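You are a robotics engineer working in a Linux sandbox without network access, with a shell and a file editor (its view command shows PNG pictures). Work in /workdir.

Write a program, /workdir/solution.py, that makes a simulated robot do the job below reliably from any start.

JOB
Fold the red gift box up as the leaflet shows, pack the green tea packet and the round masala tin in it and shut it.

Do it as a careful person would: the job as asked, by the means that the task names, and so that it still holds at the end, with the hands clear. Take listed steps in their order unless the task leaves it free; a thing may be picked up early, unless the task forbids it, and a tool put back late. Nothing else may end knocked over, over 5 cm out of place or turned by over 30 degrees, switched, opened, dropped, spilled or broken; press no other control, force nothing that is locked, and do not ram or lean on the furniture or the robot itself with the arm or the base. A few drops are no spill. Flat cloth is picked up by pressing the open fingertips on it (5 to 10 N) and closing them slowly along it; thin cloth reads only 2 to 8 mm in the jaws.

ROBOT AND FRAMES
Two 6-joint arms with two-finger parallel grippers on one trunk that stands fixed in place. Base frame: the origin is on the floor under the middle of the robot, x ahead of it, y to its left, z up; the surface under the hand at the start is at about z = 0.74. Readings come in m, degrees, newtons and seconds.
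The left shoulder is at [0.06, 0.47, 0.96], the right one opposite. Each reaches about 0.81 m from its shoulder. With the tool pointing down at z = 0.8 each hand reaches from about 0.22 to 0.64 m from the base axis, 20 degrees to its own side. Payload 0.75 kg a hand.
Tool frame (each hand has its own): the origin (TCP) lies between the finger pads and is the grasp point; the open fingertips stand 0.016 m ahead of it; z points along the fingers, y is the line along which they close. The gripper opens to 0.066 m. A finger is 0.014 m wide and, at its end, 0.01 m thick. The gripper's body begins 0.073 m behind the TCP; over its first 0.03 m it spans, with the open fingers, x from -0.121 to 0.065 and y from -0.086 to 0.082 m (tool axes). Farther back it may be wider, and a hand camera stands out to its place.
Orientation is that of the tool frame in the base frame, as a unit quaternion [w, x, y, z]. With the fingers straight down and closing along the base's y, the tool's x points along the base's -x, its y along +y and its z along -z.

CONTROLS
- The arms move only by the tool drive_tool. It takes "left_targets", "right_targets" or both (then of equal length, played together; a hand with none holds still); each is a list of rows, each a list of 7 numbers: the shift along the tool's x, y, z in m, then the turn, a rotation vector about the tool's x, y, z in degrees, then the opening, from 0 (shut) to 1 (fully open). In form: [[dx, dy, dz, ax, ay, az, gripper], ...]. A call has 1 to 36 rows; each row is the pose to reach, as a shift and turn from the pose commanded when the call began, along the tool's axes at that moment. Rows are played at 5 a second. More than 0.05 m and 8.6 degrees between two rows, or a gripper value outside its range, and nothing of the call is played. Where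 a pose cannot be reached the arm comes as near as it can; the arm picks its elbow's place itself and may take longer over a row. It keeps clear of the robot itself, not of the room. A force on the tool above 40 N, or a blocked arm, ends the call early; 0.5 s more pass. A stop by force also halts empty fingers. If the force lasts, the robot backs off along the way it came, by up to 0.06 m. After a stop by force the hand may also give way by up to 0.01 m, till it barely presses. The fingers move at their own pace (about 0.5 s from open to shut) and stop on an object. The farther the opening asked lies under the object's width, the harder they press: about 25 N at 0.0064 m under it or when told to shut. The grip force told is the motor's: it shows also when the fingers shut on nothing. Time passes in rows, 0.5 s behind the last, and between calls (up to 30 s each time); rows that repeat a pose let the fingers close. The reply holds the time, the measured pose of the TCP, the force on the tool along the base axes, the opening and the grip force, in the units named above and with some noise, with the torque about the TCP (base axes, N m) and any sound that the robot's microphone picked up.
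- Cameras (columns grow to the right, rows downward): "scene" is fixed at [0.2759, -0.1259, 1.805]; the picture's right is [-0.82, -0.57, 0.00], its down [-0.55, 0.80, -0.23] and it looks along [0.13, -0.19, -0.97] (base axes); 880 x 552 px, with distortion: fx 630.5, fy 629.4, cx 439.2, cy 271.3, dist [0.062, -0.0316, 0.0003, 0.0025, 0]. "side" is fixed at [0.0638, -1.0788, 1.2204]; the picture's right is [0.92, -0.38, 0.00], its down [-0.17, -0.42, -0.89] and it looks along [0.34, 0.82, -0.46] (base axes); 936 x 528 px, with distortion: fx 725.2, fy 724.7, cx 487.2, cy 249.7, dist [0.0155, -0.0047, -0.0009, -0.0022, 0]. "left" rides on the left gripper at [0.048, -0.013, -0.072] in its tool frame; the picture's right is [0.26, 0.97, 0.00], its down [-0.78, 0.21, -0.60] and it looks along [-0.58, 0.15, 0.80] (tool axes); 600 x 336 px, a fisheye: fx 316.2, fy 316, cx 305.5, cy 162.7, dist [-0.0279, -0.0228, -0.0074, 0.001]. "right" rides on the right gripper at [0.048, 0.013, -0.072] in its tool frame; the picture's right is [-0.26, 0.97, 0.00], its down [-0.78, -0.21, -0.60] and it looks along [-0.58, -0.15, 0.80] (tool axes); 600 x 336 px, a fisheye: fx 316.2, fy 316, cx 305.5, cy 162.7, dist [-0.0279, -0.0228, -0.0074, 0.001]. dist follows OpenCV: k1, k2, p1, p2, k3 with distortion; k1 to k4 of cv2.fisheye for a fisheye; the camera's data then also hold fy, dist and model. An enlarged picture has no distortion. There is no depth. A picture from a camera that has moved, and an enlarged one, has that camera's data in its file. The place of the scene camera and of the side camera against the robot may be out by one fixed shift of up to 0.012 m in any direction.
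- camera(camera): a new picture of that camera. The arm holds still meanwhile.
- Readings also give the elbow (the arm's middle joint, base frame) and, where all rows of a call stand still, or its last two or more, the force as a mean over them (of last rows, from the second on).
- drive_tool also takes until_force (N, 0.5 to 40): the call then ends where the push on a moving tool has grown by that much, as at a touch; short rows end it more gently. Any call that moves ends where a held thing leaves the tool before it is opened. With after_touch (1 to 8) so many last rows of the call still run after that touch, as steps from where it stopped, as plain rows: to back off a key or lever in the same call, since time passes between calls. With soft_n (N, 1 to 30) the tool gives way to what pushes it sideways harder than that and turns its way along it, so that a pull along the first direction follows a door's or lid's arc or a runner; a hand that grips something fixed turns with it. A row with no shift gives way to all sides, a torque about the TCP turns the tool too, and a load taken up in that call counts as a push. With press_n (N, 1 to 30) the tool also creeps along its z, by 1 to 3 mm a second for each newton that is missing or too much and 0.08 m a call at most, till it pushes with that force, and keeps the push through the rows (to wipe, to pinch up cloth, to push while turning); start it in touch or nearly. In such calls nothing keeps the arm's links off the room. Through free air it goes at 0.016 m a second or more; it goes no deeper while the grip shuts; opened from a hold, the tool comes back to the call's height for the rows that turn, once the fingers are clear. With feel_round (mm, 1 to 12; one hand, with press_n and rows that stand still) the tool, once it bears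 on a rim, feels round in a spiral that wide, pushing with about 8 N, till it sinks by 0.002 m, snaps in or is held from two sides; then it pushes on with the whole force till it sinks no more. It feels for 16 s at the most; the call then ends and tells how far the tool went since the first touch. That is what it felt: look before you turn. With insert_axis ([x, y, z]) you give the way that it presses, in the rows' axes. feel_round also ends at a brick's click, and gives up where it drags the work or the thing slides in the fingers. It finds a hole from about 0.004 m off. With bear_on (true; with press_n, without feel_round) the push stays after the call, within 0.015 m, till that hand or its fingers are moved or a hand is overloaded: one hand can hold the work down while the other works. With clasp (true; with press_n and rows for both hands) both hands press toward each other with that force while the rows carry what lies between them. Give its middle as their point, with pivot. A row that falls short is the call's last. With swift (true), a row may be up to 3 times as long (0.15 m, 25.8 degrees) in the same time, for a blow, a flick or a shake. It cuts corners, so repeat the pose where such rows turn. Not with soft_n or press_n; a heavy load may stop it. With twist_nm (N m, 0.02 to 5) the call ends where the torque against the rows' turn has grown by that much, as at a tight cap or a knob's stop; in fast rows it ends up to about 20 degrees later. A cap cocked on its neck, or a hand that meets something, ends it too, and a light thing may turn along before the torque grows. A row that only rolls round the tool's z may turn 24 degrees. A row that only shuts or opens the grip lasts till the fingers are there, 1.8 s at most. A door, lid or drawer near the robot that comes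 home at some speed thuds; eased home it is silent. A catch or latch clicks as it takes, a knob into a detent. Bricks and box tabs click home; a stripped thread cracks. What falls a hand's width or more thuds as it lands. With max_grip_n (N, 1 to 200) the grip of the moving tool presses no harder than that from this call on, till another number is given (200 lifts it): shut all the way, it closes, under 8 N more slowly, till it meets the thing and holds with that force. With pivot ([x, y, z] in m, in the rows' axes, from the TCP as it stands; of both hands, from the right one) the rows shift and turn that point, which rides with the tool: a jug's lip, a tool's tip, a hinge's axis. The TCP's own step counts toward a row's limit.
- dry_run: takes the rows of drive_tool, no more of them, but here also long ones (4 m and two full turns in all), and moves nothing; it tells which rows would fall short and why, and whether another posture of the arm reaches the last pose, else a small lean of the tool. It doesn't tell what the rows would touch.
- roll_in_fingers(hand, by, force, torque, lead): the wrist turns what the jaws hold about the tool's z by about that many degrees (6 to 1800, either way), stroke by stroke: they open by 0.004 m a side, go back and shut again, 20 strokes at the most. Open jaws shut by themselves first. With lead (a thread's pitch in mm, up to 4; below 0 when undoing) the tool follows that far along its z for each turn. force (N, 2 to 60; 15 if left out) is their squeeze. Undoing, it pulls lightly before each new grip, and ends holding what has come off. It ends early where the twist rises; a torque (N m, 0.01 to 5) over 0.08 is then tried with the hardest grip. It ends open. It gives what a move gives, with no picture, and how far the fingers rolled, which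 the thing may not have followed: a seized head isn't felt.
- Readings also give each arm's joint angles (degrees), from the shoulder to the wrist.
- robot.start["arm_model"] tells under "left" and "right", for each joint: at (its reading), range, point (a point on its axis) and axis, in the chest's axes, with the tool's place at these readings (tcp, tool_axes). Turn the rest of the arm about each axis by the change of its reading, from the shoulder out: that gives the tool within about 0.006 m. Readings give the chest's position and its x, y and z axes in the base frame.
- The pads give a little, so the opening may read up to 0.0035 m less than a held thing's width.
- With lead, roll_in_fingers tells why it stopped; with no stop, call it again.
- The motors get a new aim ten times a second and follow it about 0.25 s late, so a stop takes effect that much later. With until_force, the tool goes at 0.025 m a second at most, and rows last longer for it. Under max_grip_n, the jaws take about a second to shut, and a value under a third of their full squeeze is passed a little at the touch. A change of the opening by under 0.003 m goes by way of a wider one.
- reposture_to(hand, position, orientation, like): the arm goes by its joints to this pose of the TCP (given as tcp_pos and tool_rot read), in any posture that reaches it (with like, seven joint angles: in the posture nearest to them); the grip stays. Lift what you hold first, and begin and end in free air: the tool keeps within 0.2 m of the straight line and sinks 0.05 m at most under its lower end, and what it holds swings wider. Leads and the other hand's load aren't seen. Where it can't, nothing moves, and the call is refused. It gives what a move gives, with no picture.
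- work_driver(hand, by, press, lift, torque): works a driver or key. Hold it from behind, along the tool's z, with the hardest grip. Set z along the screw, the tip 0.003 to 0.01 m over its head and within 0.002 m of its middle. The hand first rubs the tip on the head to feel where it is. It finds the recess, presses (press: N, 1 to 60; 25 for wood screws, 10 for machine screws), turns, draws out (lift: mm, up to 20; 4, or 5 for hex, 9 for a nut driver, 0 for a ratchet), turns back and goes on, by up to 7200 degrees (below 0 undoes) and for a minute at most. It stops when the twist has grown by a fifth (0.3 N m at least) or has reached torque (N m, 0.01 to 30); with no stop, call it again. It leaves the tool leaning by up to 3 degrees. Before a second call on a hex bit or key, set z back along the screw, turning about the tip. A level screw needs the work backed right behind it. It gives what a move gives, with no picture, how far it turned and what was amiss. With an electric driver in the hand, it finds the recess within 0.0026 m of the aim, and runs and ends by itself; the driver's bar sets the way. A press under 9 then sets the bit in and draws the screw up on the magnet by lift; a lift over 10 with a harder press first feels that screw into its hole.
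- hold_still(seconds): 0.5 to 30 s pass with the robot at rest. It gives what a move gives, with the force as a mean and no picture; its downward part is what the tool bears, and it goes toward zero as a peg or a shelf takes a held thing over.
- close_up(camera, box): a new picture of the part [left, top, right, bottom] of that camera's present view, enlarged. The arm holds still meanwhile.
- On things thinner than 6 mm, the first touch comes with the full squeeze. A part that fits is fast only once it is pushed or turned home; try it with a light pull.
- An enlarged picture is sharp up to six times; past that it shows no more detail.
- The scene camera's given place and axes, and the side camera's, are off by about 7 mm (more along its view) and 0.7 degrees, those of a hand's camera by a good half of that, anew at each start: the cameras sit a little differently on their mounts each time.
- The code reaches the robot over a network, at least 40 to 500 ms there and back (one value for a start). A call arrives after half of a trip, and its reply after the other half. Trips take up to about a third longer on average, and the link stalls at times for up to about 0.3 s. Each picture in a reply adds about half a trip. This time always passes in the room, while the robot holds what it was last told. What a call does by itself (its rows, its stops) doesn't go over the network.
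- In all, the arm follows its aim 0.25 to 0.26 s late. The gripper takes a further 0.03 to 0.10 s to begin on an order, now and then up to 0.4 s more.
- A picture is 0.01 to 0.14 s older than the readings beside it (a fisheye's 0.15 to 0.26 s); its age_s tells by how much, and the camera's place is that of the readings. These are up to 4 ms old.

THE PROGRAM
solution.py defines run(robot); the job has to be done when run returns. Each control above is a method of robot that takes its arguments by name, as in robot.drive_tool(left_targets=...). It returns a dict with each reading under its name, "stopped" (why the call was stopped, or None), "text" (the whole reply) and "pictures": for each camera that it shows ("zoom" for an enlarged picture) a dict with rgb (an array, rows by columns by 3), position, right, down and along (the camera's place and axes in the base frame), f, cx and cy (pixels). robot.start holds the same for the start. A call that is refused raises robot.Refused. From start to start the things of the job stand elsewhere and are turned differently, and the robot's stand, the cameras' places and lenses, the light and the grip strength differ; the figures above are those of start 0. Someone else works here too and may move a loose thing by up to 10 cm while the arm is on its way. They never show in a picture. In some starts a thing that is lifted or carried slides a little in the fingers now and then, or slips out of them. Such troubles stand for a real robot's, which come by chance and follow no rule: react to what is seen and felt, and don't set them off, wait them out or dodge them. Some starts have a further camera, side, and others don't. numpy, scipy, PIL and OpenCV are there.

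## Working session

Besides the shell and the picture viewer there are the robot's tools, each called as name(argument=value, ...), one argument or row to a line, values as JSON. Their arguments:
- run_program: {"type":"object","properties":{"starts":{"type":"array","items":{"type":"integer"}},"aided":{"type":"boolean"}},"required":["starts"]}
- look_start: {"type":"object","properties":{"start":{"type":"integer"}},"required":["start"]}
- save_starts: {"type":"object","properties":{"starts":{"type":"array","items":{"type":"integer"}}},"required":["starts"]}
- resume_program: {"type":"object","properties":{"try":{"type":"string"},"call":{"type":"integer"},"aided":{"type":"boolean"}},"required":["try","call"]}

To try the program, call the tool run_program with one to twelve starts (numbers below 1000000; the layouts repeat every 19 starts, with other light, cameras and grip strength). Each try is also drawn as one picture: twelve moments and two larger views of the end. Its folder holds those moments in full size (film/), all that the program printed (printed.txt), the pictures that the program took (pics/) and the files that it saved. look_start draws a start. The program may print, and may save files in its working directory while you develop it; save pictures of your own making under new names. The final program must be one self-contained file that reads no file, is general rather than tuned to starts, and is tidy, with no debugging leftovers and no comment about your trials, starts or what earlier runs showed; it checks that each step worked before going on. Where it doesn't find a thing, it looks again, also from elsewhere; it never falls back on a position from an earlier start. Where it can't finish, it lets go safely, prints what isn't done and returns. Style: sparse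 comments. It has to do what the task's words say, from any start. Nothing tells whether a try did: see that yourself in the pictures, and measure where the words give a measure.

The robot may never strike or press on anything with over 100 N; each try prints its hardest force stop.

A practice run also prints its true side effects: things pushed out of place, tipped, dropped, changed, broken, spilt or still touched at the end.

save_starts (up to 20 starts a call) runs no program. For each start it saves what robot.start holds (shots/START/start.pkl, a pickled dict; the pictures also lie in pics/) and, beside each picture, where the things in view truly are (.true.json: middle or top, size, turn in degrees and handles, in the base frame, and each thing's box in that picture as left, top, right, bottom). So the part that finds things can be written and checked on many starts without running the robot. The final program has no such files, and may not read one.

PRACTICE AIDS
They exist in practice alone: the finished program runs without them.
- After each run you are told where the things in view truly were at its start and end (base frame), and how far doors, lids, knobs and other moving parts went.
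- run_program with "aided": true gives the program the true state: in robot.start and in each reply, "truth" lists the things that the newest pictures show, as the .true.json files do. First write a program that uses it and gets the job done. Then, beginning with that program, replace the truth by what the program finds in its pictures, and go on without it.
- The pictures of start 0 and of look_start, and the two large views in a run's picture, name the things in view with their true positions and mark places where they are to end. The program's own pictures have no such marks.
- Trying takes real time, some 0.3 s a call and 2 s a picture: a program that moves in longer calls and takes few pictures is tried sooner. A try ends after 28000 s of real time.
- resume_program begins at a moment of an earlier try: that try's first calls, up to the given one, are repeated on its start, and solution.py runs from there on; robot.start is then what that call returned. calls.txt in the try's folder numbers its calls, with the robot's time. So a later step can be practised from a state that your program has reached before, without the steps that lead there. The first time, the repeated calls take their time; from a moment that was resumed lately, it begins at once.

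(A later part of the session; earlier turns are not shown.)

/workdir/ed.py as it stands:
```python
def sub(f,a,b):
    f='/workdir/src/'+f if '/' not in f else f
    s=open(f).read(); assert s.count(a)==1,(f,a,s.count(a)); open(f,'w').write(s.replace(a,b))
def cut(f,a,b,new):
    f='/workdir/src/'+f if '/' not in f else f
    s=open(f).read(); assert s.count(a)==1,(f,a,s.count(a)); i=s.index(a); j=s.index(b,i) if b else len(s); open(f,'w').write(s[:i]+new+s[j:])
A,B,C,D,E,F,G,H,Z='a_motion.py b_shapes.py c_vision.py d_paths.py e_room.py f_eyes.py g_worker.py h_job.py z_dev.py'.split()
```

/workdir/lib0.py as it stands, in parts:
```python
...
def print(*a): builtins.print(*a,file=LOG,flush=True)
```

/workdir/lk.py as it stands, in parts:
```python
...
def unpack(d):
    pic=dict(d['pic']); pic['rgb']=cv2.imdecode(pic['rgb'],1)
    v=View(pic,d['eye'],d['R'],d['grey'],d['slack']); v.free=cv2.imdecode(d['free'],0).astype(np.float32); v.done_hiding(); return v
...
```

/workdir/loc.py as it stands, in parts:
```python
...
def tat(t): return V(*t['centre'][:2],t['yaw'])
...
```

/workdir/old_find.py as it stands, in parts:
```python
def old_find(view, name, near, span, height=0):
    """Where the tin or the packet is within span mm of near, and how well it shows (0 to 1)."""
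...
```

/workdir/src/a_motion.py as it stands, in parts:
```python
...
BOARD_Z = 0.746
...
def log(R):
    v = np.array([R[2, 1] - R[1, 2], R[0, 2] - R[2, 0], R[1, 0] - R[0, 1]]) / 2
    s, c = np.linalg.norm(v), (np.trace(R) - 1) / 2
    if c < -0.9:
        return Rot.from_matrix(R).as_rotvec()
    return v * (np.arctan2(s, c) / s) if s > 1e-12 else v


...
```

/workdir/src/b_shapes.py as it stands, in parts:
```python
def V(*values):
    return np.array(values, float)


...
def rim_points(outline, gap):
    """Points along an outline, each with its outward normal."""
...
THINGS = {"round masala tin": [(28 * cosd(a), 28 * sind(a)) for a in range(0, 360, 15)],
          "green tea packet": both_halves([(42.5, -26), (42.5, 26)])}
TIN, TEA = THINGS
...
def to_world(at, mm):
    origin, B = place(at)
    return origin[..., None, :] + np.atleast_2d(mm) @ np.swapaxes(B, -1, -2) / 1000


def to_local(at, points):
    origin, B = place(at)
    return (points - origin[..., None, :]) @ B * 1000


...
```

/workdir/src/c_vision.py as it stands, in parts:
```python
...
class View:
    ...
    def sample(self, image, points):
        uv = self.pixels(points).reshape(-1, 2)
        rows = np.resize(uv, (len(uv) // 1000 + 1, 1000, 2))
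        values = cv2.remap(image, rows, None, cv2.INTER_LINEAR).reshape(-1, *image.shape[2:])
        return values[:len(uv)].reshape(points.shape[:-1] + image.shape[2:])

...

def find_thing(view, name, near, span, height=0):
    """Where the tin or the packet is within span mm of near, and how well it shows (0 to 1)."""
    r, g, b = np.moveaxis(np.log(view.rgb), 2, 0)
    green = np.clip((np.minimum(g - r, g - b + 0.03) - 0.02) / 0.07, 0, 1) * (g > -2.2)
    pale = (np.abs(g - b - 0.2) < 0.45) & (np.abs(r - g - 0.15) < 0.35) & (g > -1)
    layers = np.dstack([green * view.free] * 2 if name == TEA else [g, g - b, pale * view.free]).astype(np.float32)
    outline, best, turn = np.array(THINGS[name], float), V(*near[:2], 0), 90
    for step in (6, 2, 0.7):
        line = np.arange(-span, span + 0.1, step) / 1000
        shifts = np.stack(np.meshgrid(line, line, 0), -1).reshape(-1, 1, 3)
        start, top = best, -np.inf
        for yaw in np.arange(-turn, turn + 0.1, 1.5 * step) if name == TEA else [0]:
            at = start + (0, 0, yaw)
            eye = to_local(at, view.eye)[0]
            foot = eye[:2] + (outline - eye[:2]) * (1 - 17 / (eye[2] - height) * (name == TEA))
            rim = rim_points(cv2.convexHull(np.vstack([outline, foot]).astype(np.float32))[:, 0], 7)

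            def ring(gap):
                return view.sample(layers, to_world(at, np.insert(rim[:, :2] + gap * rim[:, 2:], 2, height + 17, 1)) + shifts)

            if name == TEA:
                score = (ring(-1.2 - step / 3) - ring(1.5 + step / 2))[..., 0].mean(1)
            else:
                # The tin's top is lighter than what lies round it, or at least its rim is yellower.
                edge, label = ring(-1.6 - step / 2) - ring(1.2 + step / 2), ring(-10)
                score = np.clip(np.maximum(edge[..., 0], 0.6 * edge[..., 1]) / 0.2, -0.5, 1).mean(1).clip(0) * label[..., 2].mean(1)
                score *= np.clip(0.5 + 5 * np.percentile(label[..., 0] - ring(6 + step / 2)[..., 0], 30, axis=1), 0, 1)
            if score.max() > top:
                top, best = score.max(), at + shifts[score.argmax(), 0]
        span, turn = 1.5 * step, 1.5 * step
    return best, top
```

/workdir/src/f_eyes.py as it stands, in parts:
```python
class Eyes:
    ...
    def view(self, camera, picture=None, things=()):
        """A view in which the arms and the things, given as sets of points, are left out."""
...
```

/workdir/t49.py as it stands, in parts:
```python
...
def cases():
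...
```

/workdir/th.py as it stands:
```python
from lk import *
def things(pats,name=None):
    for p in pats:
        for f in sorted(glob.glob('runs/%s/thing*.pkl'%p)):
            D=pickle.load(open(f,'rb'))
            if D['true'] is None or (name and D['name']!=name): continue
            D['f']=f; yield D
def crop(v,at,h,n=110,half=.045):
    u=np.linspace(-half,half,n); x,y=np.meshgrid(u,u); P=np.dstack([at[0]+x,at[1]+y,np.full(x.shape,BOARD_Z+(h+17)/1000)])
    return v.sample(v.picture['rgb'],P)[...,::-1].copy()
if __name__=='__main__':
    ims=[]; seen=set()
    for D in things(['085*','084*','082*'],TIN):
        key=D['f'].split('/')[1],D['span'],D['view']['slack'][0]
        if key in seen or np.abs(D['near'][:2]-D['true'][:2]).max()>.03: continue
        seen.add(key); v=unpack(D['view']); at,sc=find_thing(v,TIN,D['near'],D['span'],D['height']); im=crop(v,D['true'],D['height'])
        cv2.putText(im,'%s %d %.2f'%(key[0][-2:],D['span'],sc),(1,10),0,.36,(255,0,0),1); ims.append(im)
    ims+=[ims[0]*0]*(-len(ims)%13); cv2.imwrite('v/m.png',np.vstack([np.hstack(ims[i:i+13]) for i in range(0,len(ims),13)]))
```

```bash
cd /workdir; cat src/h_job.py
```

```text
WORK = V(0.39, -0.14)
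WALL_PLACES = {"front": (0.38, -0.14, -60), "back": (0.35, -0.15, -104)}


def side_options(s, outers, bends, share):
    return [{("outer", s): outer, ("rim", s): share * bend, ("inner", s): (1 - share) * bend} for outer in outers for bend in bends]


def side_paths(s):
    return [inner_flap(s).path(), back_ear_path(s), front_ear_path(s), raise_side_path(s), break_rim_path(s), roll_side_path(s), prop_path(s)]


class Job(Worker):
    """Each step tells True if its work is done; else it makes one move toward that and looks at the outcome."""

    def __init__(self, robot):
        super().__init__(robot)
        self.tries = Counter()

    def get_ready(self, hand):
        if hand in self.calibrated:
            return True
        if self.room.board is None:
            view = self.eyes.view("scene", self.eyes.scene)
            self.room.board = find_board(view, red_middle(view))
            for name, arm in self.arm.items():
                self.body.repose(name, arm.aim)
        self.calibrate(hand)

    def clear_place(self):
        for name in THINGS:
            if name not in self.room.things and not self.carrying:
                self.find_thing(name)
        near = [name for name, at in self.room.things.items() if np.linalg.norm(at[:2] - WORK) < 0.225]
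        if not near and not self.carrying:
            return True
        self.set_aside(near[0] if near else None)

    def lift_flap(self, hand, flaps, angle, *outcome):
        flap, = self.reach(hand, Flap.path, [(flap,) for flap in flaps])
        self.expect(*outcome)
        arm, length = self.arm[hand], flap.length
        inset, lean, push = min(9, (66 - length * cosd(angle)) / 2 + 1.5), -2.2 if angle < 7 else -0.6, 19
        self.go(hand, [flap.pose(inset, lean, 66, up=9)], 0.02)
        self.body.settle(hand)
        self.go(hand, [flap.pose(inset, lean, 66, n, up) for n, up in ((0, 2), (push / 3, 0.5), (push, 0), (push, 0))], 0.004)
        # The tool rocks till the pinning finger bears enough of a load that the squeeze can't make slip.
        for k in range(8):
            pinned = k > 0 and (lean > -1 or arm.torque @ place(self.at)[1] @ flap.axis < 0.15)
            if pinned and (arm.force[2] > 18.5 or push >= 30):
                break
            lean, push = lean + 0.25 * (not pinned), min(push + 0.7 * (21.5 - arm.force[2]) * (k > 0), 30)
            self.go(hand, [flap.pose(inset, lean, 66, push)])
        self.go(hand, [flap.pose(inset, lean, 66, push, 0, length * cosd(angle) + inset - 10)] * 4, limit=10)
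        inset = np.clip(1000 * arm.width + 1 - length * cosd(angle), 0, 14)

        a = np.arange(angle, 90)
        x, z = inset + 10 + length * cosd(a), length * sind(a) - 1
        up = z[0] * cosd(lean) - x[0] * sind(lean)
        leans, widths, rows = np.degrees(np.arctan2(z, x) - np.arcsin(up / np.hypot(x, z))), np.sqrt(x * x + z * z - up * up) - 10, []
        # The edge creeps off the fingertip, so the lift is brisk.
        for lean in np.linspace(lean, flap.lean, 8)[1:]:
            width = np.interp(lean, leans, widths)
            rows.append(flap.pose(inset, lean, width, np.interp(lean, (8, 40), (0.9 * push, 14.5)), 0, max(width - 11, 0)))
        self.body.move(turn=8, **{hand: self.world(rows)})
        self.wait(1.5)
        free = [flap.pose(inset, lean, *w) for w in ((width, 5), (width / 2 + 33, 5), (66, 5), (66, 0, 5), (66, 0, 10))]
        self.go(hand, free + [backed(free[-1], 20), backed(free[-1], 40)], limit=200)

    def lift_ear(self, hand, wall, s):
        ear = wall + " ear", s
        self.tries[hand, wall, s] += 1
        self.park(partner(hand))
        self.lift_flap(hand, ear_flaps(wall, s), self.angle(ear), {ear: 30}, between(ear, 0, 60))
        self.look(hand, (90 * s, 70 * END[wall], 15))
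        self.park("left")

    def wall_teams(self, wall, angles):
        """The sides from which the wall can be raised, whether their ears are lifted yet, and the paths that each takes."""
        angle, ears = angles.get(wall, 0), {s: angles.get((wall + " ear", s), 0) for s in ((1, -1) if wall == "front" else (1,))}
        sides = [s for s in ears if ears[s] > max(6, ears.get(-s, 0)) and angle < 20] or list(ears)
        lifted = [angle >= 20 or ears[s] > LIFTED for s in sides]
        return sides, lifted, [[("right", [end_wall_path(wall, s, angle, ears[s] if up else 32)])]
                               + [("right", [flap.path() for flap in ear_flaps(wall, s)])] * (not up) for s, up in zip(sides, lifted)]

    def make_handle(self):
        """Pressing on the flat blank doesn't turn it, so an ear is lifted by which it can be taken to the next work."""
        if has_handle(self.angles):
            return True
        ears, choices = [("front", 1), ("back", 1), ("front", -1)], []
        for hand, (wall, s) in product(HANDS, [(wall, s) for wall, s in ears if self.angle((wall + " ear", s)) > 6] or ears):
            team = [(hand, [flap.path() for flap in ear_flaps(wall, s)]), (hand, ear_grips(wall, s, 30))]
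            for cost, station, _ in good_stations(self.room, self.at, self.angles, [team], None)[:1]:
                cramped = team_margin(self.room, team, station[None], self.angles)[0] < 4
                choices.append((cost + 100 * ((hand == "left") + cramped + self.tries[hand, wall, s] // 3), hand, wall, s, station, team))
        for _, hand, wall, s, station, team in sorted(choices, key=lambda choice: choice[0]):
            lifted = {(wall + " ear", s): 30}
            try:
                plan_station(self.room, station, lifted, self.wall_teams("front", lifted)[2], WALL_PLACES["front"])
            except NoRoom:
                continue
            self.bring([team])
            return self.lift_ear(hand, wall, s)
        raise NoRoom("no ear is in reach")

    def raise_wall(self, wall):
        """A lifted ear serves as the handle."""
        angle = self.angle(wall)
        if angle > 80:
            return True
        sides, lifted, teams = self.wall_teams(wall, self.angles)
        k = self.bring(teams, WALL_PLACES[wall])
        s = sides[k]
        if not lifted[k]:
            return self.lift_ear("right", wall, s)
        ear = wall + " ear", s
        path = self.enter("right", end_wall_path, (wall, s, angle, self.angle(ear)))
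        self.expect({wall: 85, ear: 0}, between(wall, 0, 100, 2), between(ear, -24, 60, 4))
        self.go("right", path["shut"], 0.004)
        self.body.move(turn=5, right=self.world(path["bend"]))
        self.wait(6)
        self.go("right", path["ease"] + path["leave"])
        self.look(focus=(60 * s, 50 * END[wall], 30))

    def bend(self, s):
        return self.angle(("rim", s)) + self.angle(("inner", s))

    def to_side(self, s, stage):
        """A place for this stage of a side, and if there is one for the stages that follow it. The left hand holds the box."""
        paths, near = side_paths(s)[stage:3 if stage < 3 and s > 0 else None], (0.37, -0.14, -98) if s > 0 else (0.39, -0.14, 85)
        team = [("right", [paths[0]]), ("left", holds(-s, self.angles))]
        if self.holding and (self.held_from == s or team_margin(self.room, team[:1], self.at[None], self.angles)[0] < 0.5):
            self.let_go()
            self.look()
        if not self.holding:
            try:
                self.bring([team + [("right", [path]) for path in paths[1:]]], near)
            except NoRoom:
                self.bring([team], near)
        if stage:
            self.hold("left", -s)

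    def crease_side(self, s):
        bend = self.bend(s)
        if bend > 17:
            return True
        self.let_go()
        self.to_side(s, 0)
        self.lift_flap("right", [inner_flap(s)], bend, {("rim", s): 2, ("inner", s): 17}, side_options(s, [0], range(0, 49, 3), 0.1))
        self.look(focus=(150 * s, 0, 10))

    def fold_ear(self, wall, s):
        ear = wall + " ear", s
        if self.angle(ear) > 79:
            return True
        self.to_side(s, 1 if wall == "back" else 2)
        path = self.enter("right", back_ear_path if wall == "back" else front_ear_path, (s, self.angle(ear) - 4), step=0.015)
        self.expect({ear: 87}, between(wall, 68, 100, 2), between(ear, -9, 111))
        self.go("right", path.get("shut", []) + path["bend"], 0.008)
        self.wait(5)
        self.go("right", path["ease"] + path["leave"], 0.015)
        self.look(focus=(70 * s, 0, 30))

    def raise_side(self, s):
        self.to_side(s, 3)
        bend = self.bend(s)
        path = self.enter("right", raise_side_path, (s, self.angle(("outer", s)), bend))
        self.body.settle("right")
        self.expect({("outer", s): 42}, side_options(s, range(0, 71, 6), bend + V(-6, 0, 6, 12, 20, 30), 0.1))
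        self.go("right", path["raise"], 0.008)
        self.wait(2)
        self.go("right", path["leave"], 0.015)

    def break_rim(self, s):
        self.to_side(s, 4)
        path = self.enter("right", break_rim_path, (s, self.angle(("outer", s)), self.bend(s)))
        self.body.settle("right")
        self.expect({("outer", s): 47, ("rim", s): 45, ("inner", s): 22}, side_options(s, range(20, 71, 5), range(20, 110, 8), 0.65))
        for leg in ("bend", "raise"):
            self.go("right", path[leg], 0.008)
            self.wait(3)
        self.go("right", path["leave"], 0.012)

    def prop_back(self, s):
        self.to_side(s, 5)
        path = self.enter("right", prop_path, (s, lid_offset(self.angles, 126)))
        self.expect({"back": 85}, between("back", 70, 96, 2))
        self.go("right", path["push"], 0.003)
        self.go("right", path["leave"])

    def roll_over(self, s):
        self.to_side(s, 5)
        arm, clicks = self.arm["right"], self.body.clicks
        path, top = self.enter("right", roll_side_path, (s, self.angle(("outer", s)), self.bend(s))), press_side_path(s)
        self.expect(rolled_side(s), side_options(s, range(36, 77, 8), range(40, 150, 12), 0.42) + side_options(s, [90], [180], 0.5))
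        self.go("right", path["roll"], 0.006)
        self.go("right", path["squeeze"], limit=22)
        # The gripping pads slide down, which drags the inner wall's tabs into their slots.
        height = arm.pose()[0][2]
        for push in range(10, 56, 9):
            self.go("right", pushed(path["squeeze"][-1], push, push), limit=15)
            if arm.force[2] > 27 or arm.pose()[0][2] < height - 0.005:
                break
        self.go("right", pushed(path["squeeze"][-1], push / 2, 0))
        self.go("right", path["leave"], 0.02, 200)
        if self.body.clicks >= clicks + 2:
            self.unsure.clear()
            return
        self.go("right", top["enter"][:1] * 3 + top["enter"][1:], 0.02)
        self.body.settle("right", tol=0.001)
        self.go("right", top["press"], 0.003)
        self.go("right", top["leave"], 0.012)

    def roll_side(self, s):
        outer, bend = self.angle(("outer", s)), self.bend(s)
        if is_rolled(self.angles, s):
            return True
        if outer < 22:
            self.raise_side(s)
        elif self.tries["rim", s] < (bend < 55) + (bend < 75):
            self.break_rim(s)
            self.tries["rim", s] += 1
        else:
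            if self.angle("back") < 83:
                self.prop_back(s)
            self.roll_over(s)
        self.look(focus=(85 * s, 0, 40))

    def grasps(self, name, leans):
        """Per hand that reaches the thing, its best way to pick it up: (hand, turn, lean, flip), the best first."""
        found, points = [], np.vstack([self.box_points()[::2], self.room.thing_points(name)])
        for hand in HANDS:
            ways = [(min(margin, 14) - 0.2 * abs(lean - leans[0]) - 4 * flip + 9 * (hand in self.calibrated), hand, turn, lean, flip)
                    for lean in leans for turn in range(0, 360, 30 if name == TIN else 180)
                    for flip, margin in enumerate(self.room.margin(hand, pick_path(name, turn, lean), self.room.things[name][None], points=points)[0]) if margin > 1]
            found += [max(ways)] if ways else []
        return [way[1:] for way in sorted(found, reverse=True)]

    def has(self, hand, name):
        return abs(1000 * self.arm[hand].width - (54.5 if name == TIN else 50.5)) < 5

    def pick(self, name, hand, turn, lean, flip):
        path, near = pick_path(name, turn, lean), self.room.things[name]
        self.travel_to(hand, path["enter"][0], flip, near)
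        self.wait()
        at, score = find_thing(self.eyes.view(hand), name, near, 42)
        at[2] = near[2] + (at[2] - near[2] + 90) % 180 - 90 if name == TEA else near[2]
        if score < 0.4:
            return self.find_thing(name)
        self.room.things[name] = at
        if distance(at, near) > 20:
            return
        self.go(hand, path["enter"][:2], 0.02, at=at)
        self.body.settle(hand, tol=0.001)
        self.go(hand, path["enter"][2:] * 2, 0.008, at=at)
        self.go(hand, opened(path["enter"][-1], 30, *[0] * 6), limit=16, at=at)
        del self.room.things[name]
        self.carrying[hand] = name, turn, lean
        self.go(hand, path["leave"], 0.015, at=at)
        self.check_load()

    def check_load(self):
        for hand, (name, _, _) in list(self.carrying.items()):
            if not self.has(hand, name):
                del self.carrying[hand]
                raise Trouble("the %s is not in the hand" % name)

    def set_down(self, hand, path, at=None):
        above, near, end = path["enter"]
        self.go(hand, [above, near], 0.012, at=at)
        self.body.settle(hand, tol=0.001)
        self.go(hand, [end, end], 0.005, at=at)
        del self.carrying[hand]
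        self.go(hand, [end] * 4 + path["leave"], 0.012, 200, at)

    def get_at(self, name):
        """Rakes a thing in that lies too far out, or else slides the box away from it."""
        at, points = self.room.things[name], np.vstack([self.box_points()[::2], self.room.thing_points(name)])
        hand = min(HANDS, key=lambda hand: np.linalg.norm((at - self.arm[hand].shoulder)[:2]))
        out = (at - self.arm[hand].shoulder)[:2]
        for aside in (0, 20, -20, 40, -40) if np.linalg.norm(out) > 0.57 else ():
            ground = V(*at[:2], np.degrees(np.arctan2(out[1], out[0])) + aside)
            length = np.clip(1000 * (np.linalg.norm(out) - 0.55) / cosd(aside), 35, 110)
            extent, end = to_local(ground, thing_corners(name, at))[:, 0].max(), to_world(ground, -length * X)
            for path in (rake_path(extent, length, lean) for lean in (30, 40, 50)):
                if self.room.off_board(end) < -28 and self.room.margin(hand, path, ground[None], points=points)[0, 0] > 1:
                    self.travel_to(hand, path["enter"][0], False, ground)
                    self.body.settle(hand, tol=0.0015)
                    self.go(hand, path["enter"] + path["pull"] + path["leave"], 0.008, at=ground)
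                    return self.find_thing(name)
        slide = self.plan([[]], self.at + 0.15 * unit((self.at - at) * (1, 1, 0)))[1]
        if slide is None:
            raise Trouble("no hand reaches the %s" % name)
        self.slide(*slide)

    def set_aside(self, name):
        """Lays the thing, or the one in a hand, on a free part of the board from where it can be packed."""
        if not self.carrying:
            grasps = self.grasps(name, (15, 0, 30, 40))
            if not grasps:
                return self.get_at(name)
            self.pick(name, *grasps[0])
        for hand, (name, turn, lean) in list(self.carrying.items()):
            grid = np.stack(np.meshgrid(np.arange(-375, 376, 30), np.arange(-165, 166, 33), 0), -1).reshape(-1, 3)
            spots, points = to_world(self.room.board, grid)[:, :2], np.vstack([self.box_points()[::3], self.room.thing_points()])
            free = cKDTree(points[:, :2]).query(spots)[0]
            sight = np.linspace(np.insert(spots, 2, BOARD_Z, 1), self.eyes.pose("scene")[0], 40, axis=1)[:, 1:]
            spots = np.array([(*spot, yaw) for spot in spots[(free > 0.072) & (self.room.open_air(sight) > 20)] for yaw in range(0, 360, 30)])
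            path, flip = pick_path(name, turn, lean), int(self.arm[hand].aim[4] < 0)
            margin = self.room.margin(hand, path, spots, points=points)[:, flip]
            box_at_work = [(*(WORK + 0.13 * V(cosd(a), sind(a))), z) for a in range(0, 360, 30) for z in (0.8, 0.89, 0.97)]
            points = np.vstack([box_at_work, self.room.thing_points()])
            later = np.max([self.room.margin(hand, pick_path(name, t, LEAN[name]), spots, points=points).max(-1) for t in (0, 180)], 0)
            margin = np.minimum(margin, later)
            if margin.max() < 2:
                raise Trouble("there is no free place for the %s" % name)
            spot = spots[(np.minimum(margin, 10) + 120 * np.minimum(np.linalg.norm(spots[:, :2] - WORK, axis=1), 0.42) - 99 * (margin < 2)).argmax()]
            self.travel_to(hand, path["enter"][0], flip, spot)
            self.check_load()
            self.set_down(hand, path, spot)
            self.room.things[name] = spot
            self.park(hand)
            self.check_things()

    def find_packed(self, name, views, near):
        at, score = max((find_thing(view, name, self.in_world(near), 54, 2) for view in views), key=lambda found: found[1])
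        if score > 0.35 and (np.abs(self.in_box(at)[:2]) < (62, 36)).all():
            self.packed[name] = self.in_box(at)
        else:
            self.packed.pop(name, None)

    def pack(self, name):
        if name in self.packed:
            return True
        self.let_go()
        s = -1 if TIN in self.packed and self.packed[TIN][0] < 0 else 1
        middle = berth(name, s)

        def team(hand):
            return [(hand, [path]) for path in [pack_path(name, middle)] + [nudge_path(s, *middle[:2])] * (name == TIN)]

        if self.carrying and team_margin(self.room, team(*self.carrying), self.at[None], self.angles)[0] < 0:
            return self.set_aside(name)
        if not self.carrying:
            if name not in self.room.things:
                self.find_thing(name)
                if (np.abs(self.in_box(self.room.things[name])[:2]) < (62, 36)).all():
                    self.packed[name] = self.in_box(self.room.things.pop(name))
                    return None
            hands = [grasp[0] for grasp in self.grasps(name, [LEAN[name]])]
            if not hands:
                return self.set_aside(name)
            hand = hands[self.bring([team(hand) for hand in hands])]
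            self.park(partner(hand))
            for grasp in self.grasps(name, [LEAN[name]]):
                if grasp[0] == hand:
                    self.pick(name, *grasp)
        for hand in list(self.carrying):
            self.reach(hand, pack_path, [(name, middle)])
            self.check_load()
            at, score = find_thing(self.eyes.view(hand), name, self.in_world(middle), 18, 88)
            slip = (self.in_box(at) - middle)[:2] * (score > 0.4)
            self.set_down(hand, pack_path(name, middle[:2] - slip * (0, 1)))
            self.find_packed(name, self.look(hand, (0, 0, 0)), middle)

    def make_room(self):
        """Pushes the tin to one side of the box, so that the packet can lie beside it."""
        if TEA in self.packed or TIN not in self.packed or abs(self.packed[TIN][0]) > 35:
            return True
        x, y, _ = self.packed[TIN]
        variant = -1 if x < 0 else 1, x, np.clip(y, -10, 18)
        hand = HANDS[self.bring([[(hand, [nudge_path(*variant)])] for hand in HANDS])]
        self.park(partner(hand))
        path = self.enter(hand, nudge_path, variant)
        self.go(hand, path["push"], 0.004)
        self.go(hand, path["leave"], 0.012)
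        self.find_packed(TIN, self.look(hand, (0, 0, 0)), V(40 * variant[0], y, 0))

    def fold_wing(self, s):
        wing = "wing", s
        if self.angle(wing) > 85:
            return True

        def sweep():
            return wing_path(s, lid_offset(self.angles, 112))

        self.let_go()
        hand = HANDS[self.bring([[(hand, [sweep()]), (partner(hand), holds(-s, self.angles))] for hand in HANDS])]
        self.hold(partner(hand), -s)
        path = self.enter(hand, sweep, step=0.015)
        self.expect({wing: 91}, between(wing, -9, 120))
        self.go(hand, path["bend"], 0.008)
        self.wait(5)
        self.go(hand, path["ease"] + path["leave"], 0.012)
        self.let_go()
        self.look(hand, (40 * s, 40, 100))

    def wings_in(self):
        return all(self.fold_wing(s) for s in (-1, 1))

    def lid_paths(self, *makes):
        return [[("right", [make(sign, self.angle("back"), self.angle("lid")) for sign in (1, -1)]) for make in makes]]

    def on_lid(self, make):
        return self.enter("right", lambda sign: make(sign, self.angle("back"), self.angle("lid"), self.angle("tuck")), (1,), (-1,))

    def fold_tuck(self):
        if self.angle("tuck") > 38:
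            return True
        self.park("left")
        self.bring(self.lid_paths(tuck_path, shut_path), (0.41, -0.14, -88))
        if not self.wings_in():
            return None
        path = self.on_lid(tuck_path)
        self.expect({"tuck": 47}, between("tuck", -6, 90))
        self.go("right", path["shut"] + path["bend"])
        self.wait(4)
        self.go("right", path["ease"] + path["leave"])
        self.look(focus=(0, 30, 110))

    def shut_lid(self):
        if self.angle("back") + self.angle("lid") > 176:
            return True
        if self.angle("lid") < 20 and not (self.wings_in() and self.fold_tuck()):
            return None
        self.bring(self.lid_paths(shut_path), (0.41, -0.14, -88), 0.5)
        path = self.on_lid(shut_path)
        self.expect({"lid": 90, "tuck": 90, "back": 90}, between("lid", -9, 96), between("tuck", 30, 130, 5))
        self.go("right", path["fold"], 0.005)
        self.body.settle("right", tol=0.0015)
        self.go("right", path["carry"], 0.012)
        self.go("right", path["press"], 0.012)
        self.wait(4)
        self.go("right", path["leave"], 0.01)
        self.look(focus=(0, 0, 50))

    def hands_off(self):
        for hand in sorted(set(HANDS) - set(self.carrying), key=lambda hand: hand in self.holding):
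            try:
                self.let_go() if hand in self.holding else self.withdraw(hand)
            except (Trouble, self.robot.Refused):
                self.holding.pop(hand, None)

    def achieve(self, step, *args, moves=10):
        """Repeats a step till its work is done. After trouble the hands let go and the box is looked at anew."""
        lost, reason = False, "it didn't come out right"
        for _ in range(moves):
            try:
                if lost and self.calibrated:
                    self.look("left" if "right" in self.carrying else "right")
                    self.check_load()
                lost = False
                if step(*args):
                    return
            except (Trouble, self.robot.Refused) as trouble:
                lost, reason = True, str(trouble)
                self.hands_off()
        raise Trouble(reason)

    def steps(self):
        return [
            ("finding the box and the things", self.get_ready, "right"),
            ("clearing a place", self.clear_place),
            ("laying the blank in reach", self.get_ready, "left"),
            ("lifting an ear", self.make_handle),
            ("the front wall", self.raise_wall, "front"),
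            ("the back wall", self.raise_wall, "back"),
            *[step for s in (1, -1) for step in (("creasing a side", self.crease_side, s), ("a back ear", self.fold_ear, "back", s), ("a front ear", self.fold_ear, "front", s))],
            ("the left side wall", self.roll_side, -1),
            ("the right side wall", self.roll_side, 1),
            ("packing the tin", self.pack, TIN),
            ("making room for the tea", self.make_room),
            ("packing the tea", self.pack, TEA),
            ("the left wing", self.fold_wing, -1),
            ("the right wing", self.fold_wing, 1),
            ("the tuck flap", self.fold_tuck),
            ("shutting the lid", self.shut_lid),
        ]

    def finish(self):
        self.hands_off()
        for move in [lambda: self.set_aside(None)] * bool(self.carrying) + [lambda: self.park("left"), lambda: self.park("right")]:
            try:
                move()
            except (Trouble, self.robot.Refused) as trouble:
                print("While clearing away:", trouble)

    def work(self, first=0):
        steps = self.steps()
        for k, (_, step, *args) in list(enumerate(steps))[first:]:
            try:
                self.achieve(step, *args)
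            except Trouble as trouble:
                print("Stopped: %s. Not done: %s." % (trouble, ", ".join(dict.fromkeys(step[0] for step in steps[k:]))))
                break
        self.finish()
```

```bash
cd /workdir; cat > t50.py <<'E'
from t49 import *
ims=[]; keep=[]
for tag,v,own,T in cases():
    if TIN not in own: continue
    t=tat(T[TIN]); im=crop(v,t,0,84,.05); 
    a,s=old_find(v,TIN,t,12)
    cv2.putText(im,'%s %.2f'%(tag,s),(1,10),0,.36,(255,0,0),1); ims.append(im)
ims+=[ims[0]*0]*(-len(ims)%14); cv2.imwrite('v/m.png',np.vstack([np.hstack(ims[i:i+14]) for i in range(0,len(ims),14)]))
E
OMP_NUM_THREADS=1 python3 t50.py; cat src/b_shapes.py | sed -n 1,60p; cat lk.py
```

```text
def V(*values):
    return np.array(values, float)


def sind(degrees):
    return np.sin(np.radians(degrees))


def cosd(degrees):
    return np.cos(np.radians(degrees))


def aimed(z, x):
    z = unit(z)
    return frame(z, np.cross(z, x))


def both_halves(half):
    return half + [(-x, y) for x, y in reversed(half) if x]


def blank():
    """Panels of the blank in mm, x to the right and y toward the lid: parent, a point of the crease, way out, outline."""
    ear = [(83.3, 58), (132, 58), (135.2, 62), (135.2, 96), (111, 110.5), (83.3, 112)]
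    wing = [(77.7, 116), (86, 117), (95, 121.5), (102, 127), (116.7, 143.5), (127.5, 162), (127.5, 200.5), (77.7, 219.5)]
    panels = {
        "base": (None, (0, 0), (0, 0), both_halves([(86, -56), (86, 56)])),
        "front": ("base", (0, -56), (0, -1), both_halves([(0, -103.5), (5, -105), (8.7, -108.5), (10, -113.5), (83.3, -113.5), (83.3, -56)])),
        "back": ("base", (0, 56), (0, 1), both_halves([(83.3, 56), (83.3, 114)])),
        "lid": ("back", (0, 114), (0, 1), both_halves([(77.7, 114), (77.7, 223)])),
        "tuck": ("lid", (0, 223), (0, 1), both_halves([(73.5, 223), (73.5, 255), (72, 263), (67.5, 270), (60, 274.3), (52, 275.5)])),
    }
    for s in (1, -1):
        for name, parent, at, outline in (
            ("front ear", "front", 83.3, [(x, -y) for x, y in ear]),
            ("back ear", "back", 83.3, ear),
            ("wing", "lid", 77.7, wing),
            ("outer", "base", 86, [(86, -56), (143.9, -56), (143.9, 56), (86, 56)]),
            ("rim", ("outer", s), 143.9, [(143.9, -53.5), (148.7, -53.5), (148.7, 53.5), (143.9, 53.5)]),
            ("inner", ("rim", s), 148.7, [(148.7, -53.3), (205.3, -50.5), (205.3, 50.5), (148.7, 53.3)]),
        ):
            panels[name, s] = (parent, (s * at, 0), (s, 0), [(s * x, y) for x, y in outline])
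    return panels


PANELS = blank()


def unfold(angles):
    """For each panel the turn and shift that take it from the flat blank to its place."""
    placed = {}
    for name, (parent, at, out, _) in PANELS.items():
        R, t = placed.get(parent, (np.eye(3), np.zeros(3)))
        S = rot(np.cross(V(*out, 0), Z), angles[name]) if angles.get(name) else np.eye(3)
        placed[name] = R @ S, t + R @ (V(*at, 1) - S @ V(*at, 1))
    return placed


from loc import *
def short(n): return n[0] if isinstance(n,str) else ''.join(w[0] for w in n[0].split())+'+-'[n[1]<0]
def unpack(d):
    pic=dict(d['pic']); pic['rgb']=cv2.imdecode(pic['rgb'],1)
    v=View(pic,d['eye'],d['R'],d['grey'],d['slack']); v.free=cv2.imdecode(d['free'],0).astype(np.float32); v.done_hiding(); return v
def get(run,n):
    L=pickle.load(open('/workdir/runs/%s/look%04d.pkl'%(run,n),'rb')); L['v']=[unpack(d) for d in L['views']]; return L
track0=track
def track(L):
    A=dict(L['angles'])
    for s in (1,-1):
        if is_rolled(A,s): A.update(rolled_side(s))
    fit=Fit(L['v'],L['at'],A)
    if L['mode']=='glance': fit.refine({name:1.5 for name in L['angles']},(10,7,5,3.5,2.5,2),slack=3)
    else:
        lid=L['angles'].get('lid',0); fit=track0(L['v'],L['at'],A,L['unsure']+[between('lid',lid-10,lid+10,2)]*bool(L['angles'].get('back',0)>20),35)
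    return fit
def show(A): return ' '.join('%s%.0f'%(short(k),a) for k,a in A.items() if abs(a)>1.5)
if __name__=='__main__':
    ims=[]
    for n in map(int,sys.argv[2:]):
        L=get(sys.argv[1],n); fit=track(L); print(n,'est',show(fit.angles),'\n   true',show(L['tangles']),[int(c.sum()) for c in fit.score()])
        ims+=[draw(fit,k,1.5) for k in range(len(fit.views))]
    tile(ims,2,800)
```

View /workdir/v/m.png

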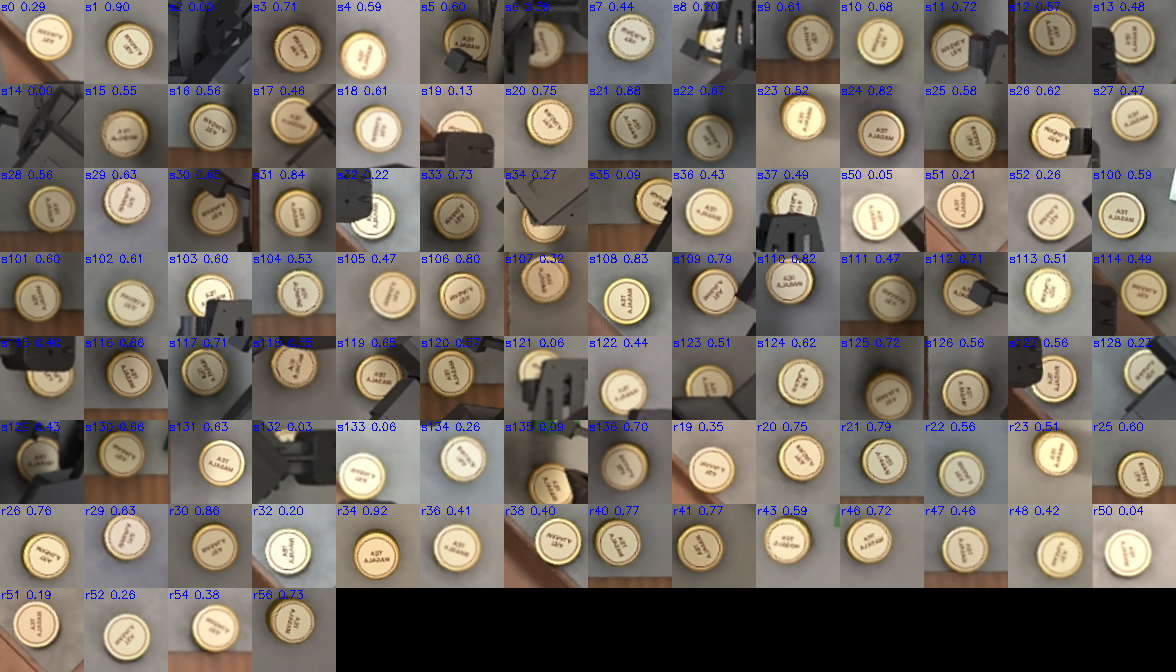

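```bash
cd /workdir; cat > t51.py <<'E'
from t49 import *
np.set_printoptions(linewidth=200,precision=2,suppress=True)
a=np.radians(np.arange(0,360,15)); rad=np.arange(12,36,1.5)
def prof(v,at,h):
    P=np.dstack([at[0]+np.outer(rad,np.cos(a))/1000,at[1]+np.outer(rad,np.sin(a))/1000,np.full((len(rad),24),BOARD_Z+(h+17)/1000)])
    L=np.log(v.sample(v.rgb,P)); L=np.median(L,1); return L-L[2]
print(rad, np.ptp(THINGS[TIN],axis=0))
R=[]
for tag,v,own,T in cases():
    if TIN not in own or tag[0]=='s' and int(tag[1:]) not in (0,1,3,4,7,9,10,18,23,29,36,50,51,52,100,113,133,134): continue
    at,s=find_thing(v,TIN,tat(T[TIN]),18); R.append(prof(v,at,0))
R=np.array(R)
for c in range(3): print('rgb'[c]); print(np.percentile(R[...,c],[0,50,100],axis=0))
G={}
for D in things(['085*','084*','082*'],TIN):
    v=unpack(D['view'])
    if np.abs(D['near'][:2]-D['true'][:2]).max()>D['span']/1000+.004: continue
    at,s=old_find(v,TIN,D['near'],D['span'],D['height'])
    if s>.5: G.setdefault(D['span'],[]).append(prof(v,at,D['height']))
for k,R in G.items():
    R=np.array(R); print(k,len(R))
    for c in (1,2): print('rgb'[c]); print(np.percentile(R[...,c],[5,50,95],axis=0))
E
OMP_NUM_THREADS=1 python3 t51.py
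```

```text
[12.  13.5 15.  16.5 18.  19.5 21.  22.5 24.  25.5 27.  28.5 30.  31.5 33.  34.5] [56. 56.]
r
[[-0.02 -0.01  0.   -0.01 -0.02 -0.04 -0.12 -0.16 -0.21 -0.43 -0.65 -0.72 -0.92 -0.96 -0.93 -0.86]
 [-0.   -0.    0.    0.   -0.   -0.01 -0.07 -0.07 -0.1  -0.17 -0.32 -0.51 -0.63 -0.64 -0.63 -0.62]
 [ 0.    0.01  0.    0.01  0.01  0.02 -0.02 -0.02 -0.03  0.01 -0.1  -0.28 -0.38 -0.39 -0.38 -0.37]]
g
[[-0.02 -0.01  0.   -0.01 -0.05 -0.1  -0.19 -0.26 -0.36 -0.58 -0.79 -0.84 -0.96 -0.96 -0.89 -0.81]
 [-0.   -0.    0.   -0.   -0.01 -0.04 -0.11 -0.12 -0.16 -0.23 -0.38 -0.55 -0.63 -0.63 -0.61 -0.59]
 [ 0.    0.01  0.    0.01  0.01  0.   -0.06 -0.06 -0.07 -0.03 -0.14 -0.35 -0.47 -0.47 -0.46 -0.45]]
b
[[-0.02 -0.01  0.   -0.02 -0.07 -0.12 -0.23 -0.34 -0.46 -0.74 -0.93 -0.99 -0.99 -0.89 -0.74 -0.64]
 [-0.   -0.    0.   -0.   -0.01 -0.04 -0.15 -0.19 -0.25 -0.34 -0.51 -0.6  -0.63 -0.58 -0.5  -0.46]
 [ 0.    0.02  0.    0.01  0.01  0.01 -0.1  -0.11 -0.06 -0.05 -0.11 -0.35 -0.45 -0.43 -0.39 -0.37]]
24 35
g
[[-0.   -0.    0.   -0.   -0.   -0.   -0.03 -0.85 -0.08 -0.63 -0.7  -0.89 -0.97 -1.   -1.01 -1.05]
 [-0.   -0.    0.    0.    0.    0.   -0.01 -0.38 -0.   -0.17 -0.42 -0.71 -0.67 -0.62 -0.59 -0.57]
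 [ 0.    0.    0.    0.    0.    0.    0.   -0.05  0.01  0.09 -0.25 -0.62 -0.59 -0.56 -0.53 -0.51]]
b
[[-0.01 -0.01  0.   -0.   -0.01 -0.03 -0.06 -1.03 -0.17 -1.24 -1.14 -1.28 -1.26 -1.2  -1.09 -0.98]
 [-0.    0.    0.    0.    0.    0.   -0.01 -0.42 -0.01 -0.68 -0.64 -0.73 -0.53 -0.49 -0.45 -0.41]
 [ 0.    0.    0.    0.    0.    0.    0.01 -0.05  0.02  0.15 -0.42 -0.55 -0.47 -0.44 -0.41 -0.39]]
42 14
g
[[-0.11 -0.1   0.   -0.01 -0.02 -0.02 -0.31 -0.54 -0.17 -0.25 -0.69 -0.87 -0.84 -0.77 -0.72 -0.71]
 [-0.01 -0.01  0.    0.01  0.   -0.   -0.13 -0.33 -0.04 -0.13 -0.52 -0.72 -0.7  -0.67 -0.62 -0.57]
 [ 0.01  0.    0.    0.03  0.03  0.03 -0.05 -0.14  0.01 -0.07 -0.43 -0.53 -0.49 -0.47 -0.48 -0.47]]
b
[[-0.13 -0.11  0.   -0.01 -0.02 -0.03 -0.34 -0.63 -0.29 -0.7  -1.05 -1.02 -0.77 -0.7  -0.66 -0.67]
 [-0.02 -0.01  0.    0.01  0.   -0.   -0.16 -0.4  -0.12 -0.45 -0.89 -0.69 -0.58 -0.55 -0.51 -0.48]
 [ 0.01  0.01  0.    0.02  0.03  0.03 -0.06 -0.16 -0.06 -0.21 -0.75 -0.54 -0.46 -0.43 -0.39 -0.36]]
18 9
g
[[-0.14 -0.17  0.   -0.02 -0.04 -0.09 -0.35 -0.77 -0.77 -0.37 -1.38 -1.94 -2.15 -2.23 -2.16 -2.22]
 [-0.    0.    0.   -0.01 -0.02 -0.03 -0.18 -0.46 -0.24 -0.16 -1.01 -1.6  -1.89 -1.93 -1.97 -1.98]
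 [ 0.02  0.01  0.    0.04  0.04  0.01 -0.03 -0.19 -0.04 -0.03 -0.33 -0.77 -1.75 -1.84 -1.8  -1.68]]
b
[[-0.15 -0.18  0.   -0.02 -0.04 -0.09 -0.36 -0.84 -0.86 -0.96 -1.82 -1.99 -2.24 -2.26 -2.22 -2.27]
 [-0.01 -0.    0.   -0.01 -0.01 -0.04 -0.18 -0.5  -0.27 -0.66 -1.47 -1.77 -1.91 -1.95 -1.94 -1.96]
 [ 0.06  0.02  0.    0.08  0.06  0.02 -0.03 -0.2  -0.09 -0.21 -0.86 -1.22 -1.71 -1.83 -1.8  -1.66]]
54 13
g
[[-0.02 -0.01  0.   -0.01 -0.02 -0.11 -0.18 -0.56 -0.29 -0.69 -1.26 -1.6  -1.74 -1.7  -1.64 -1.65]
 [ 0.   -0.    0.    0.   -0.   -0.   -0.07 -0.27 -0.09 -0.18 -0.6  -1.4  -1.53 -1.57 -1.57 -1.51]
 [ 0.02  0.01  0.    0.02  0.01  0.01 -0.02 -0.15 -0.    0.05 -0.21 -1.28 -1.32 -1.35 -1.38 -1.35]]
b
[[-0.01 -0.01  0.   -0.01 -0.03 -0.13 -0.24 -0.65 -0.38 -0.96 -1.41 -1.81 -1.72 -1.64 -1.62 -1.69]
 [ 0.   -0.    0.    0.   -0.   -0.   -0.06 -0.31 -0.17 -0.46 -1.1  -1.49 -1.51 -1.48 -1.49 -1.46]
 [ 0.03  0.01  0.    0.02  0.01  0.01 -0.   -0.17 -0.06 -0.09 -0.54 -1.35 -1.34 -1.36 -1.35 -1.32]]
```

```bash
cd /workdir; python3 - <<'E'
from ed import *
cut(C,"def find_thing(",None,'''def find_thing(view, name, near, span, height=0):
    """Where the tin or the packet is within span mm of near, and how well it shows (0 to 1)."""
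    r, g, b = np.moveaxis(np.log(view.rgb), 2, 0)
    green = np.clip((np.minimum(g - r, g - b + 0.03) - 0.02) / 0.07, 0, 1) * (g > -2.2)
    pale = (np.abs(g - b - 0.2) < 0.45) & (np.abs(r - g - 0.15) < 0.35) & (g > -1)
    layers = np.dstack([view.free * (green if name == TEA else pale), g]).astype(np.float32)
    outline, best, turn = np.array(THINGS[name], float), V(*near[:2], 0), 90
    for step in (6, 2, 0.7) if name == TEA else (4, 2, 0.7):
        line = np.arange(-span, span + 0.1, step) / 1000
        shifts = np.stack(np.meshgrid(line, line, 0), -1).reshape(-1, 1, 3)
        start, top = best, -np.inf
        for yaw in np.arange(-turn, turn + 0.1, 1.5 * step) if name == TEA else [0]:
            at = start + (0, 0, yaw)
            eye = to_local(at, view.eye)[0]
            foot = eye[:2] + (outline - eye[:2]) * (1 - 17 / (eye[2] - height) * (name == TEA))
            rim = rim_points(cv2.convexHull(np.vstack([outline, foot]).astype(np.float32))[:, 0], 7)

            def ring(gap):
                points = to_world(at, np.insert(rim[:, :2] + gap * rim[:, 2:], 2, height + 17, 1))
                return np.moveaxis(view.sample(layers, points + shifts), 2, 0)

            if name == TEA:
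                score = (ring(-1.2 - step / 3) - ring(1.5 + step / 2))[0].mean(1)
            else:
                # The label is pale and even, lighter than what lies round the tin and than the writing in its middle.
                pale, label = ring(-10)
                score = np.clip((label - ring(4 + step / 2)[1]) / 0.3, -1, 1).mean(1).clip(0) * pale.mean(1)
                score *= np.clip(0.4 + 15 * (label - ring(-22)[1]).mean(1), 0, 1) / (1 + (label.std(1) / 0.25) ** 2)
                score *= 0.6 + 0.4 * np.tanh((ring(-3)[1] - ring(0.5 + step / 2)[1]) / 0.5).mean(1)
            if score.max() > top:
                top, best = score.max(), at + shifts[score.argmax(), 0]
        span, turn = 1.5 * step, 1.5 * step
    return best, top
''')
E
export OMP_NUM_THREADS=1; (time python3 t49.py tin dumps) & time python3 t49.py tin whole; wait
```

```text
(18, False, np.True_) 9 old [0.75 0.84 0.9  0.95 0.97] e [0.09 0.37 0.99 2.4  2.44] NEW [0.32 0.33 0.38 0.65 0.8 ] e [0.69 0.96 2.18 8.57 8.77]
(24, True, np.False_) 44 old [0.09 0.1  0.15 0.23 0.29] e [114.09 752.06 795.89 863.47 865.53] NEW [0.   0.02 0.04 0.3  0.41] e [108.29 714.71 810.22 842.36 867.23]
(24, True, np.True_) 43 old [0.38 0.38 0.73 0.99 0.99] e [0.37 0.82 1.37 2.84 3.61] NEW [0.76 0.95 0.97 0.97 0.98] e [0.31 0.61 1.39 3.42 5.08]
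(42, False, np.True_) 14 old [0.78 0.79 0.86 0.99 1.  ] e [0.44 0.49 2.33 3.79 3.94] NEW [0.55 0.57 0.89 0.94 0.94] e [0.35 0.59 2.15 3.38 4.23]
(54, False, np.True_) 19 old [0.11 0.17 0.37 0.5  0.53] e [0.96 2.36 6.68 8.7  9.15] NEW [0.   0.36 0.52 0.98 0.98] e [ 0.14  0.57  1.12  3.06 34.68]
(54, True, np.True_) 19 old [0.02 0.39 0.54 0.79 0.94] e [ 0.5   0.7   1.29  2.94 76.69] NEW [0.09 0.45 0.51 0.99 0.99] e [ 0.15  0.65  1.24  2.15 78.24]
s0:0.88/0.38 s1:0.91/0.39 s2:0.38! s3:0.90/0.47 s4:0.86/0.47 s5:0.35! s6:0.41! s7:0.86/0.38 s8:0.38! s9:0.90/0.33 s10:0.88/0.40 s11:0.80/0.37 s12:0.87/0.37 s13:0.85/0.37 s14:0.39! s15:0.75/0.41 s16:0.85/0.40 s17:0.80/0.37 s18:0.85/0.43 s19:0.37! s20:0.89/0.45 s21:0.79/0.39 s22:0.72/0.38 s23:0.88/0.31 s24:0.88/0.36 s25:0.93/0.37 s26:0.78/0.36 s27:0.87/0.40 s28:0.88/0.39 s29:0.86/0.41 s30:0.76/0.44 s31:0.81/0.32 s32:0.39! s33:0.83/0.39 s34:0.37! s35:0.39! s36:0.85/0.38 s37:0.40! s50:0.83/0.41 s51:0.91/0.37 s52:0.88/0.43 s100:0.93/0.40 s101:0.94/0.34 s102:0.85/0.36 s103:0.37! s104:0.88/0.38 s105:0.86/0.38 s106:0.80/0.39 s107:0.85/0.34 s108:0.93/0.37 s109:0.91/0.37 s110:0.85/0.37 s111:0.67/0.36 s112:0.36! s113:0.86/0.40 s114:0.93/0.38 s115:0.46! s116:0.82/0.47 s117:0.82/0.38 s118:0.83/0.35 s119:0.75/0.39 s120:0.94/0.41 s121:0.46! s122:0.87/0.38 s123:0.52/0.36 s124:0.87/0.41 s125:0.84/0.34 s126:0.89/0.40 s127:0.66/0.49 s128:0.68/0.39 s129:0.43/0.37 s130:0.87/0.35 s131:0.88/0.42 s132:0.37! s133:0.86! s134:0.83/0.37 s135:0.54! s136:0.76/0.41 r19:0.89/0.40 r20:0.89/0.38 r21:0.91/0.39 r22:0.88/0.38 r23:0.87/0.32 r25:0.91/0.37 r26:0.90/0.38 r29:0.86/0.42 r30:0.91/0.53 r32:0.90/0.52 r34:0.91/0.38 r36:0.84/0.38 r38:0.92/0.40 r40:0.91/0.33 r41:0.91/0.42 r43:0.87/0.48 r46:0.89/0.40 r47:0.88/0.42 r48:0.85/0.39 r50:0.83/0.37 r51:0.90/0.36 r52:0.88/0.43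 r54:0.86/0.37 r56:0.89/0.36
real	0m28.899s
user	0m25.956s
sys	0m1.182s

real	6m0.586s
user	5m1.206s
sys	0m55.020s
```

```bash
cd /workdir; cat > t52.py <<'E'
from t49 import *
ims=[]
for D in things(['085*','084*','082*'],TIN):
    if D['span'] not in (18,54,42): continue
    v=unpack(D['view']); at,sc=find_thing(v,TIN,D['near'],D['span'],D['height']); e=1000*np.linalg.norm((at-D['true'])[:2])
    if sc>.75 and D['span']!=18: continue
    im=crop(v,D['true'],D['height'],130); c=((at-D['true'])[:2]/.09*130+65).astype(int); cv2.circle(im,tuple(map(int,c)),40,(0,255,0),1)
    cv2.putText(im,'%d %.2f e%.0f'%(D['span'],sc,e),(1,10),0,.4,(255,255,0),1); ims.append(im)
ims+=[ims[0]*0]*(-len(ims)%9); cv2.imwrite('v/m.png',np.vstack([np.hstack(ims[i:i+9]) for i in range(0,len(ims),9)]))
E
OMP_NUM_THREADS=1 python3 t52.py
```

```text
(no output)
```

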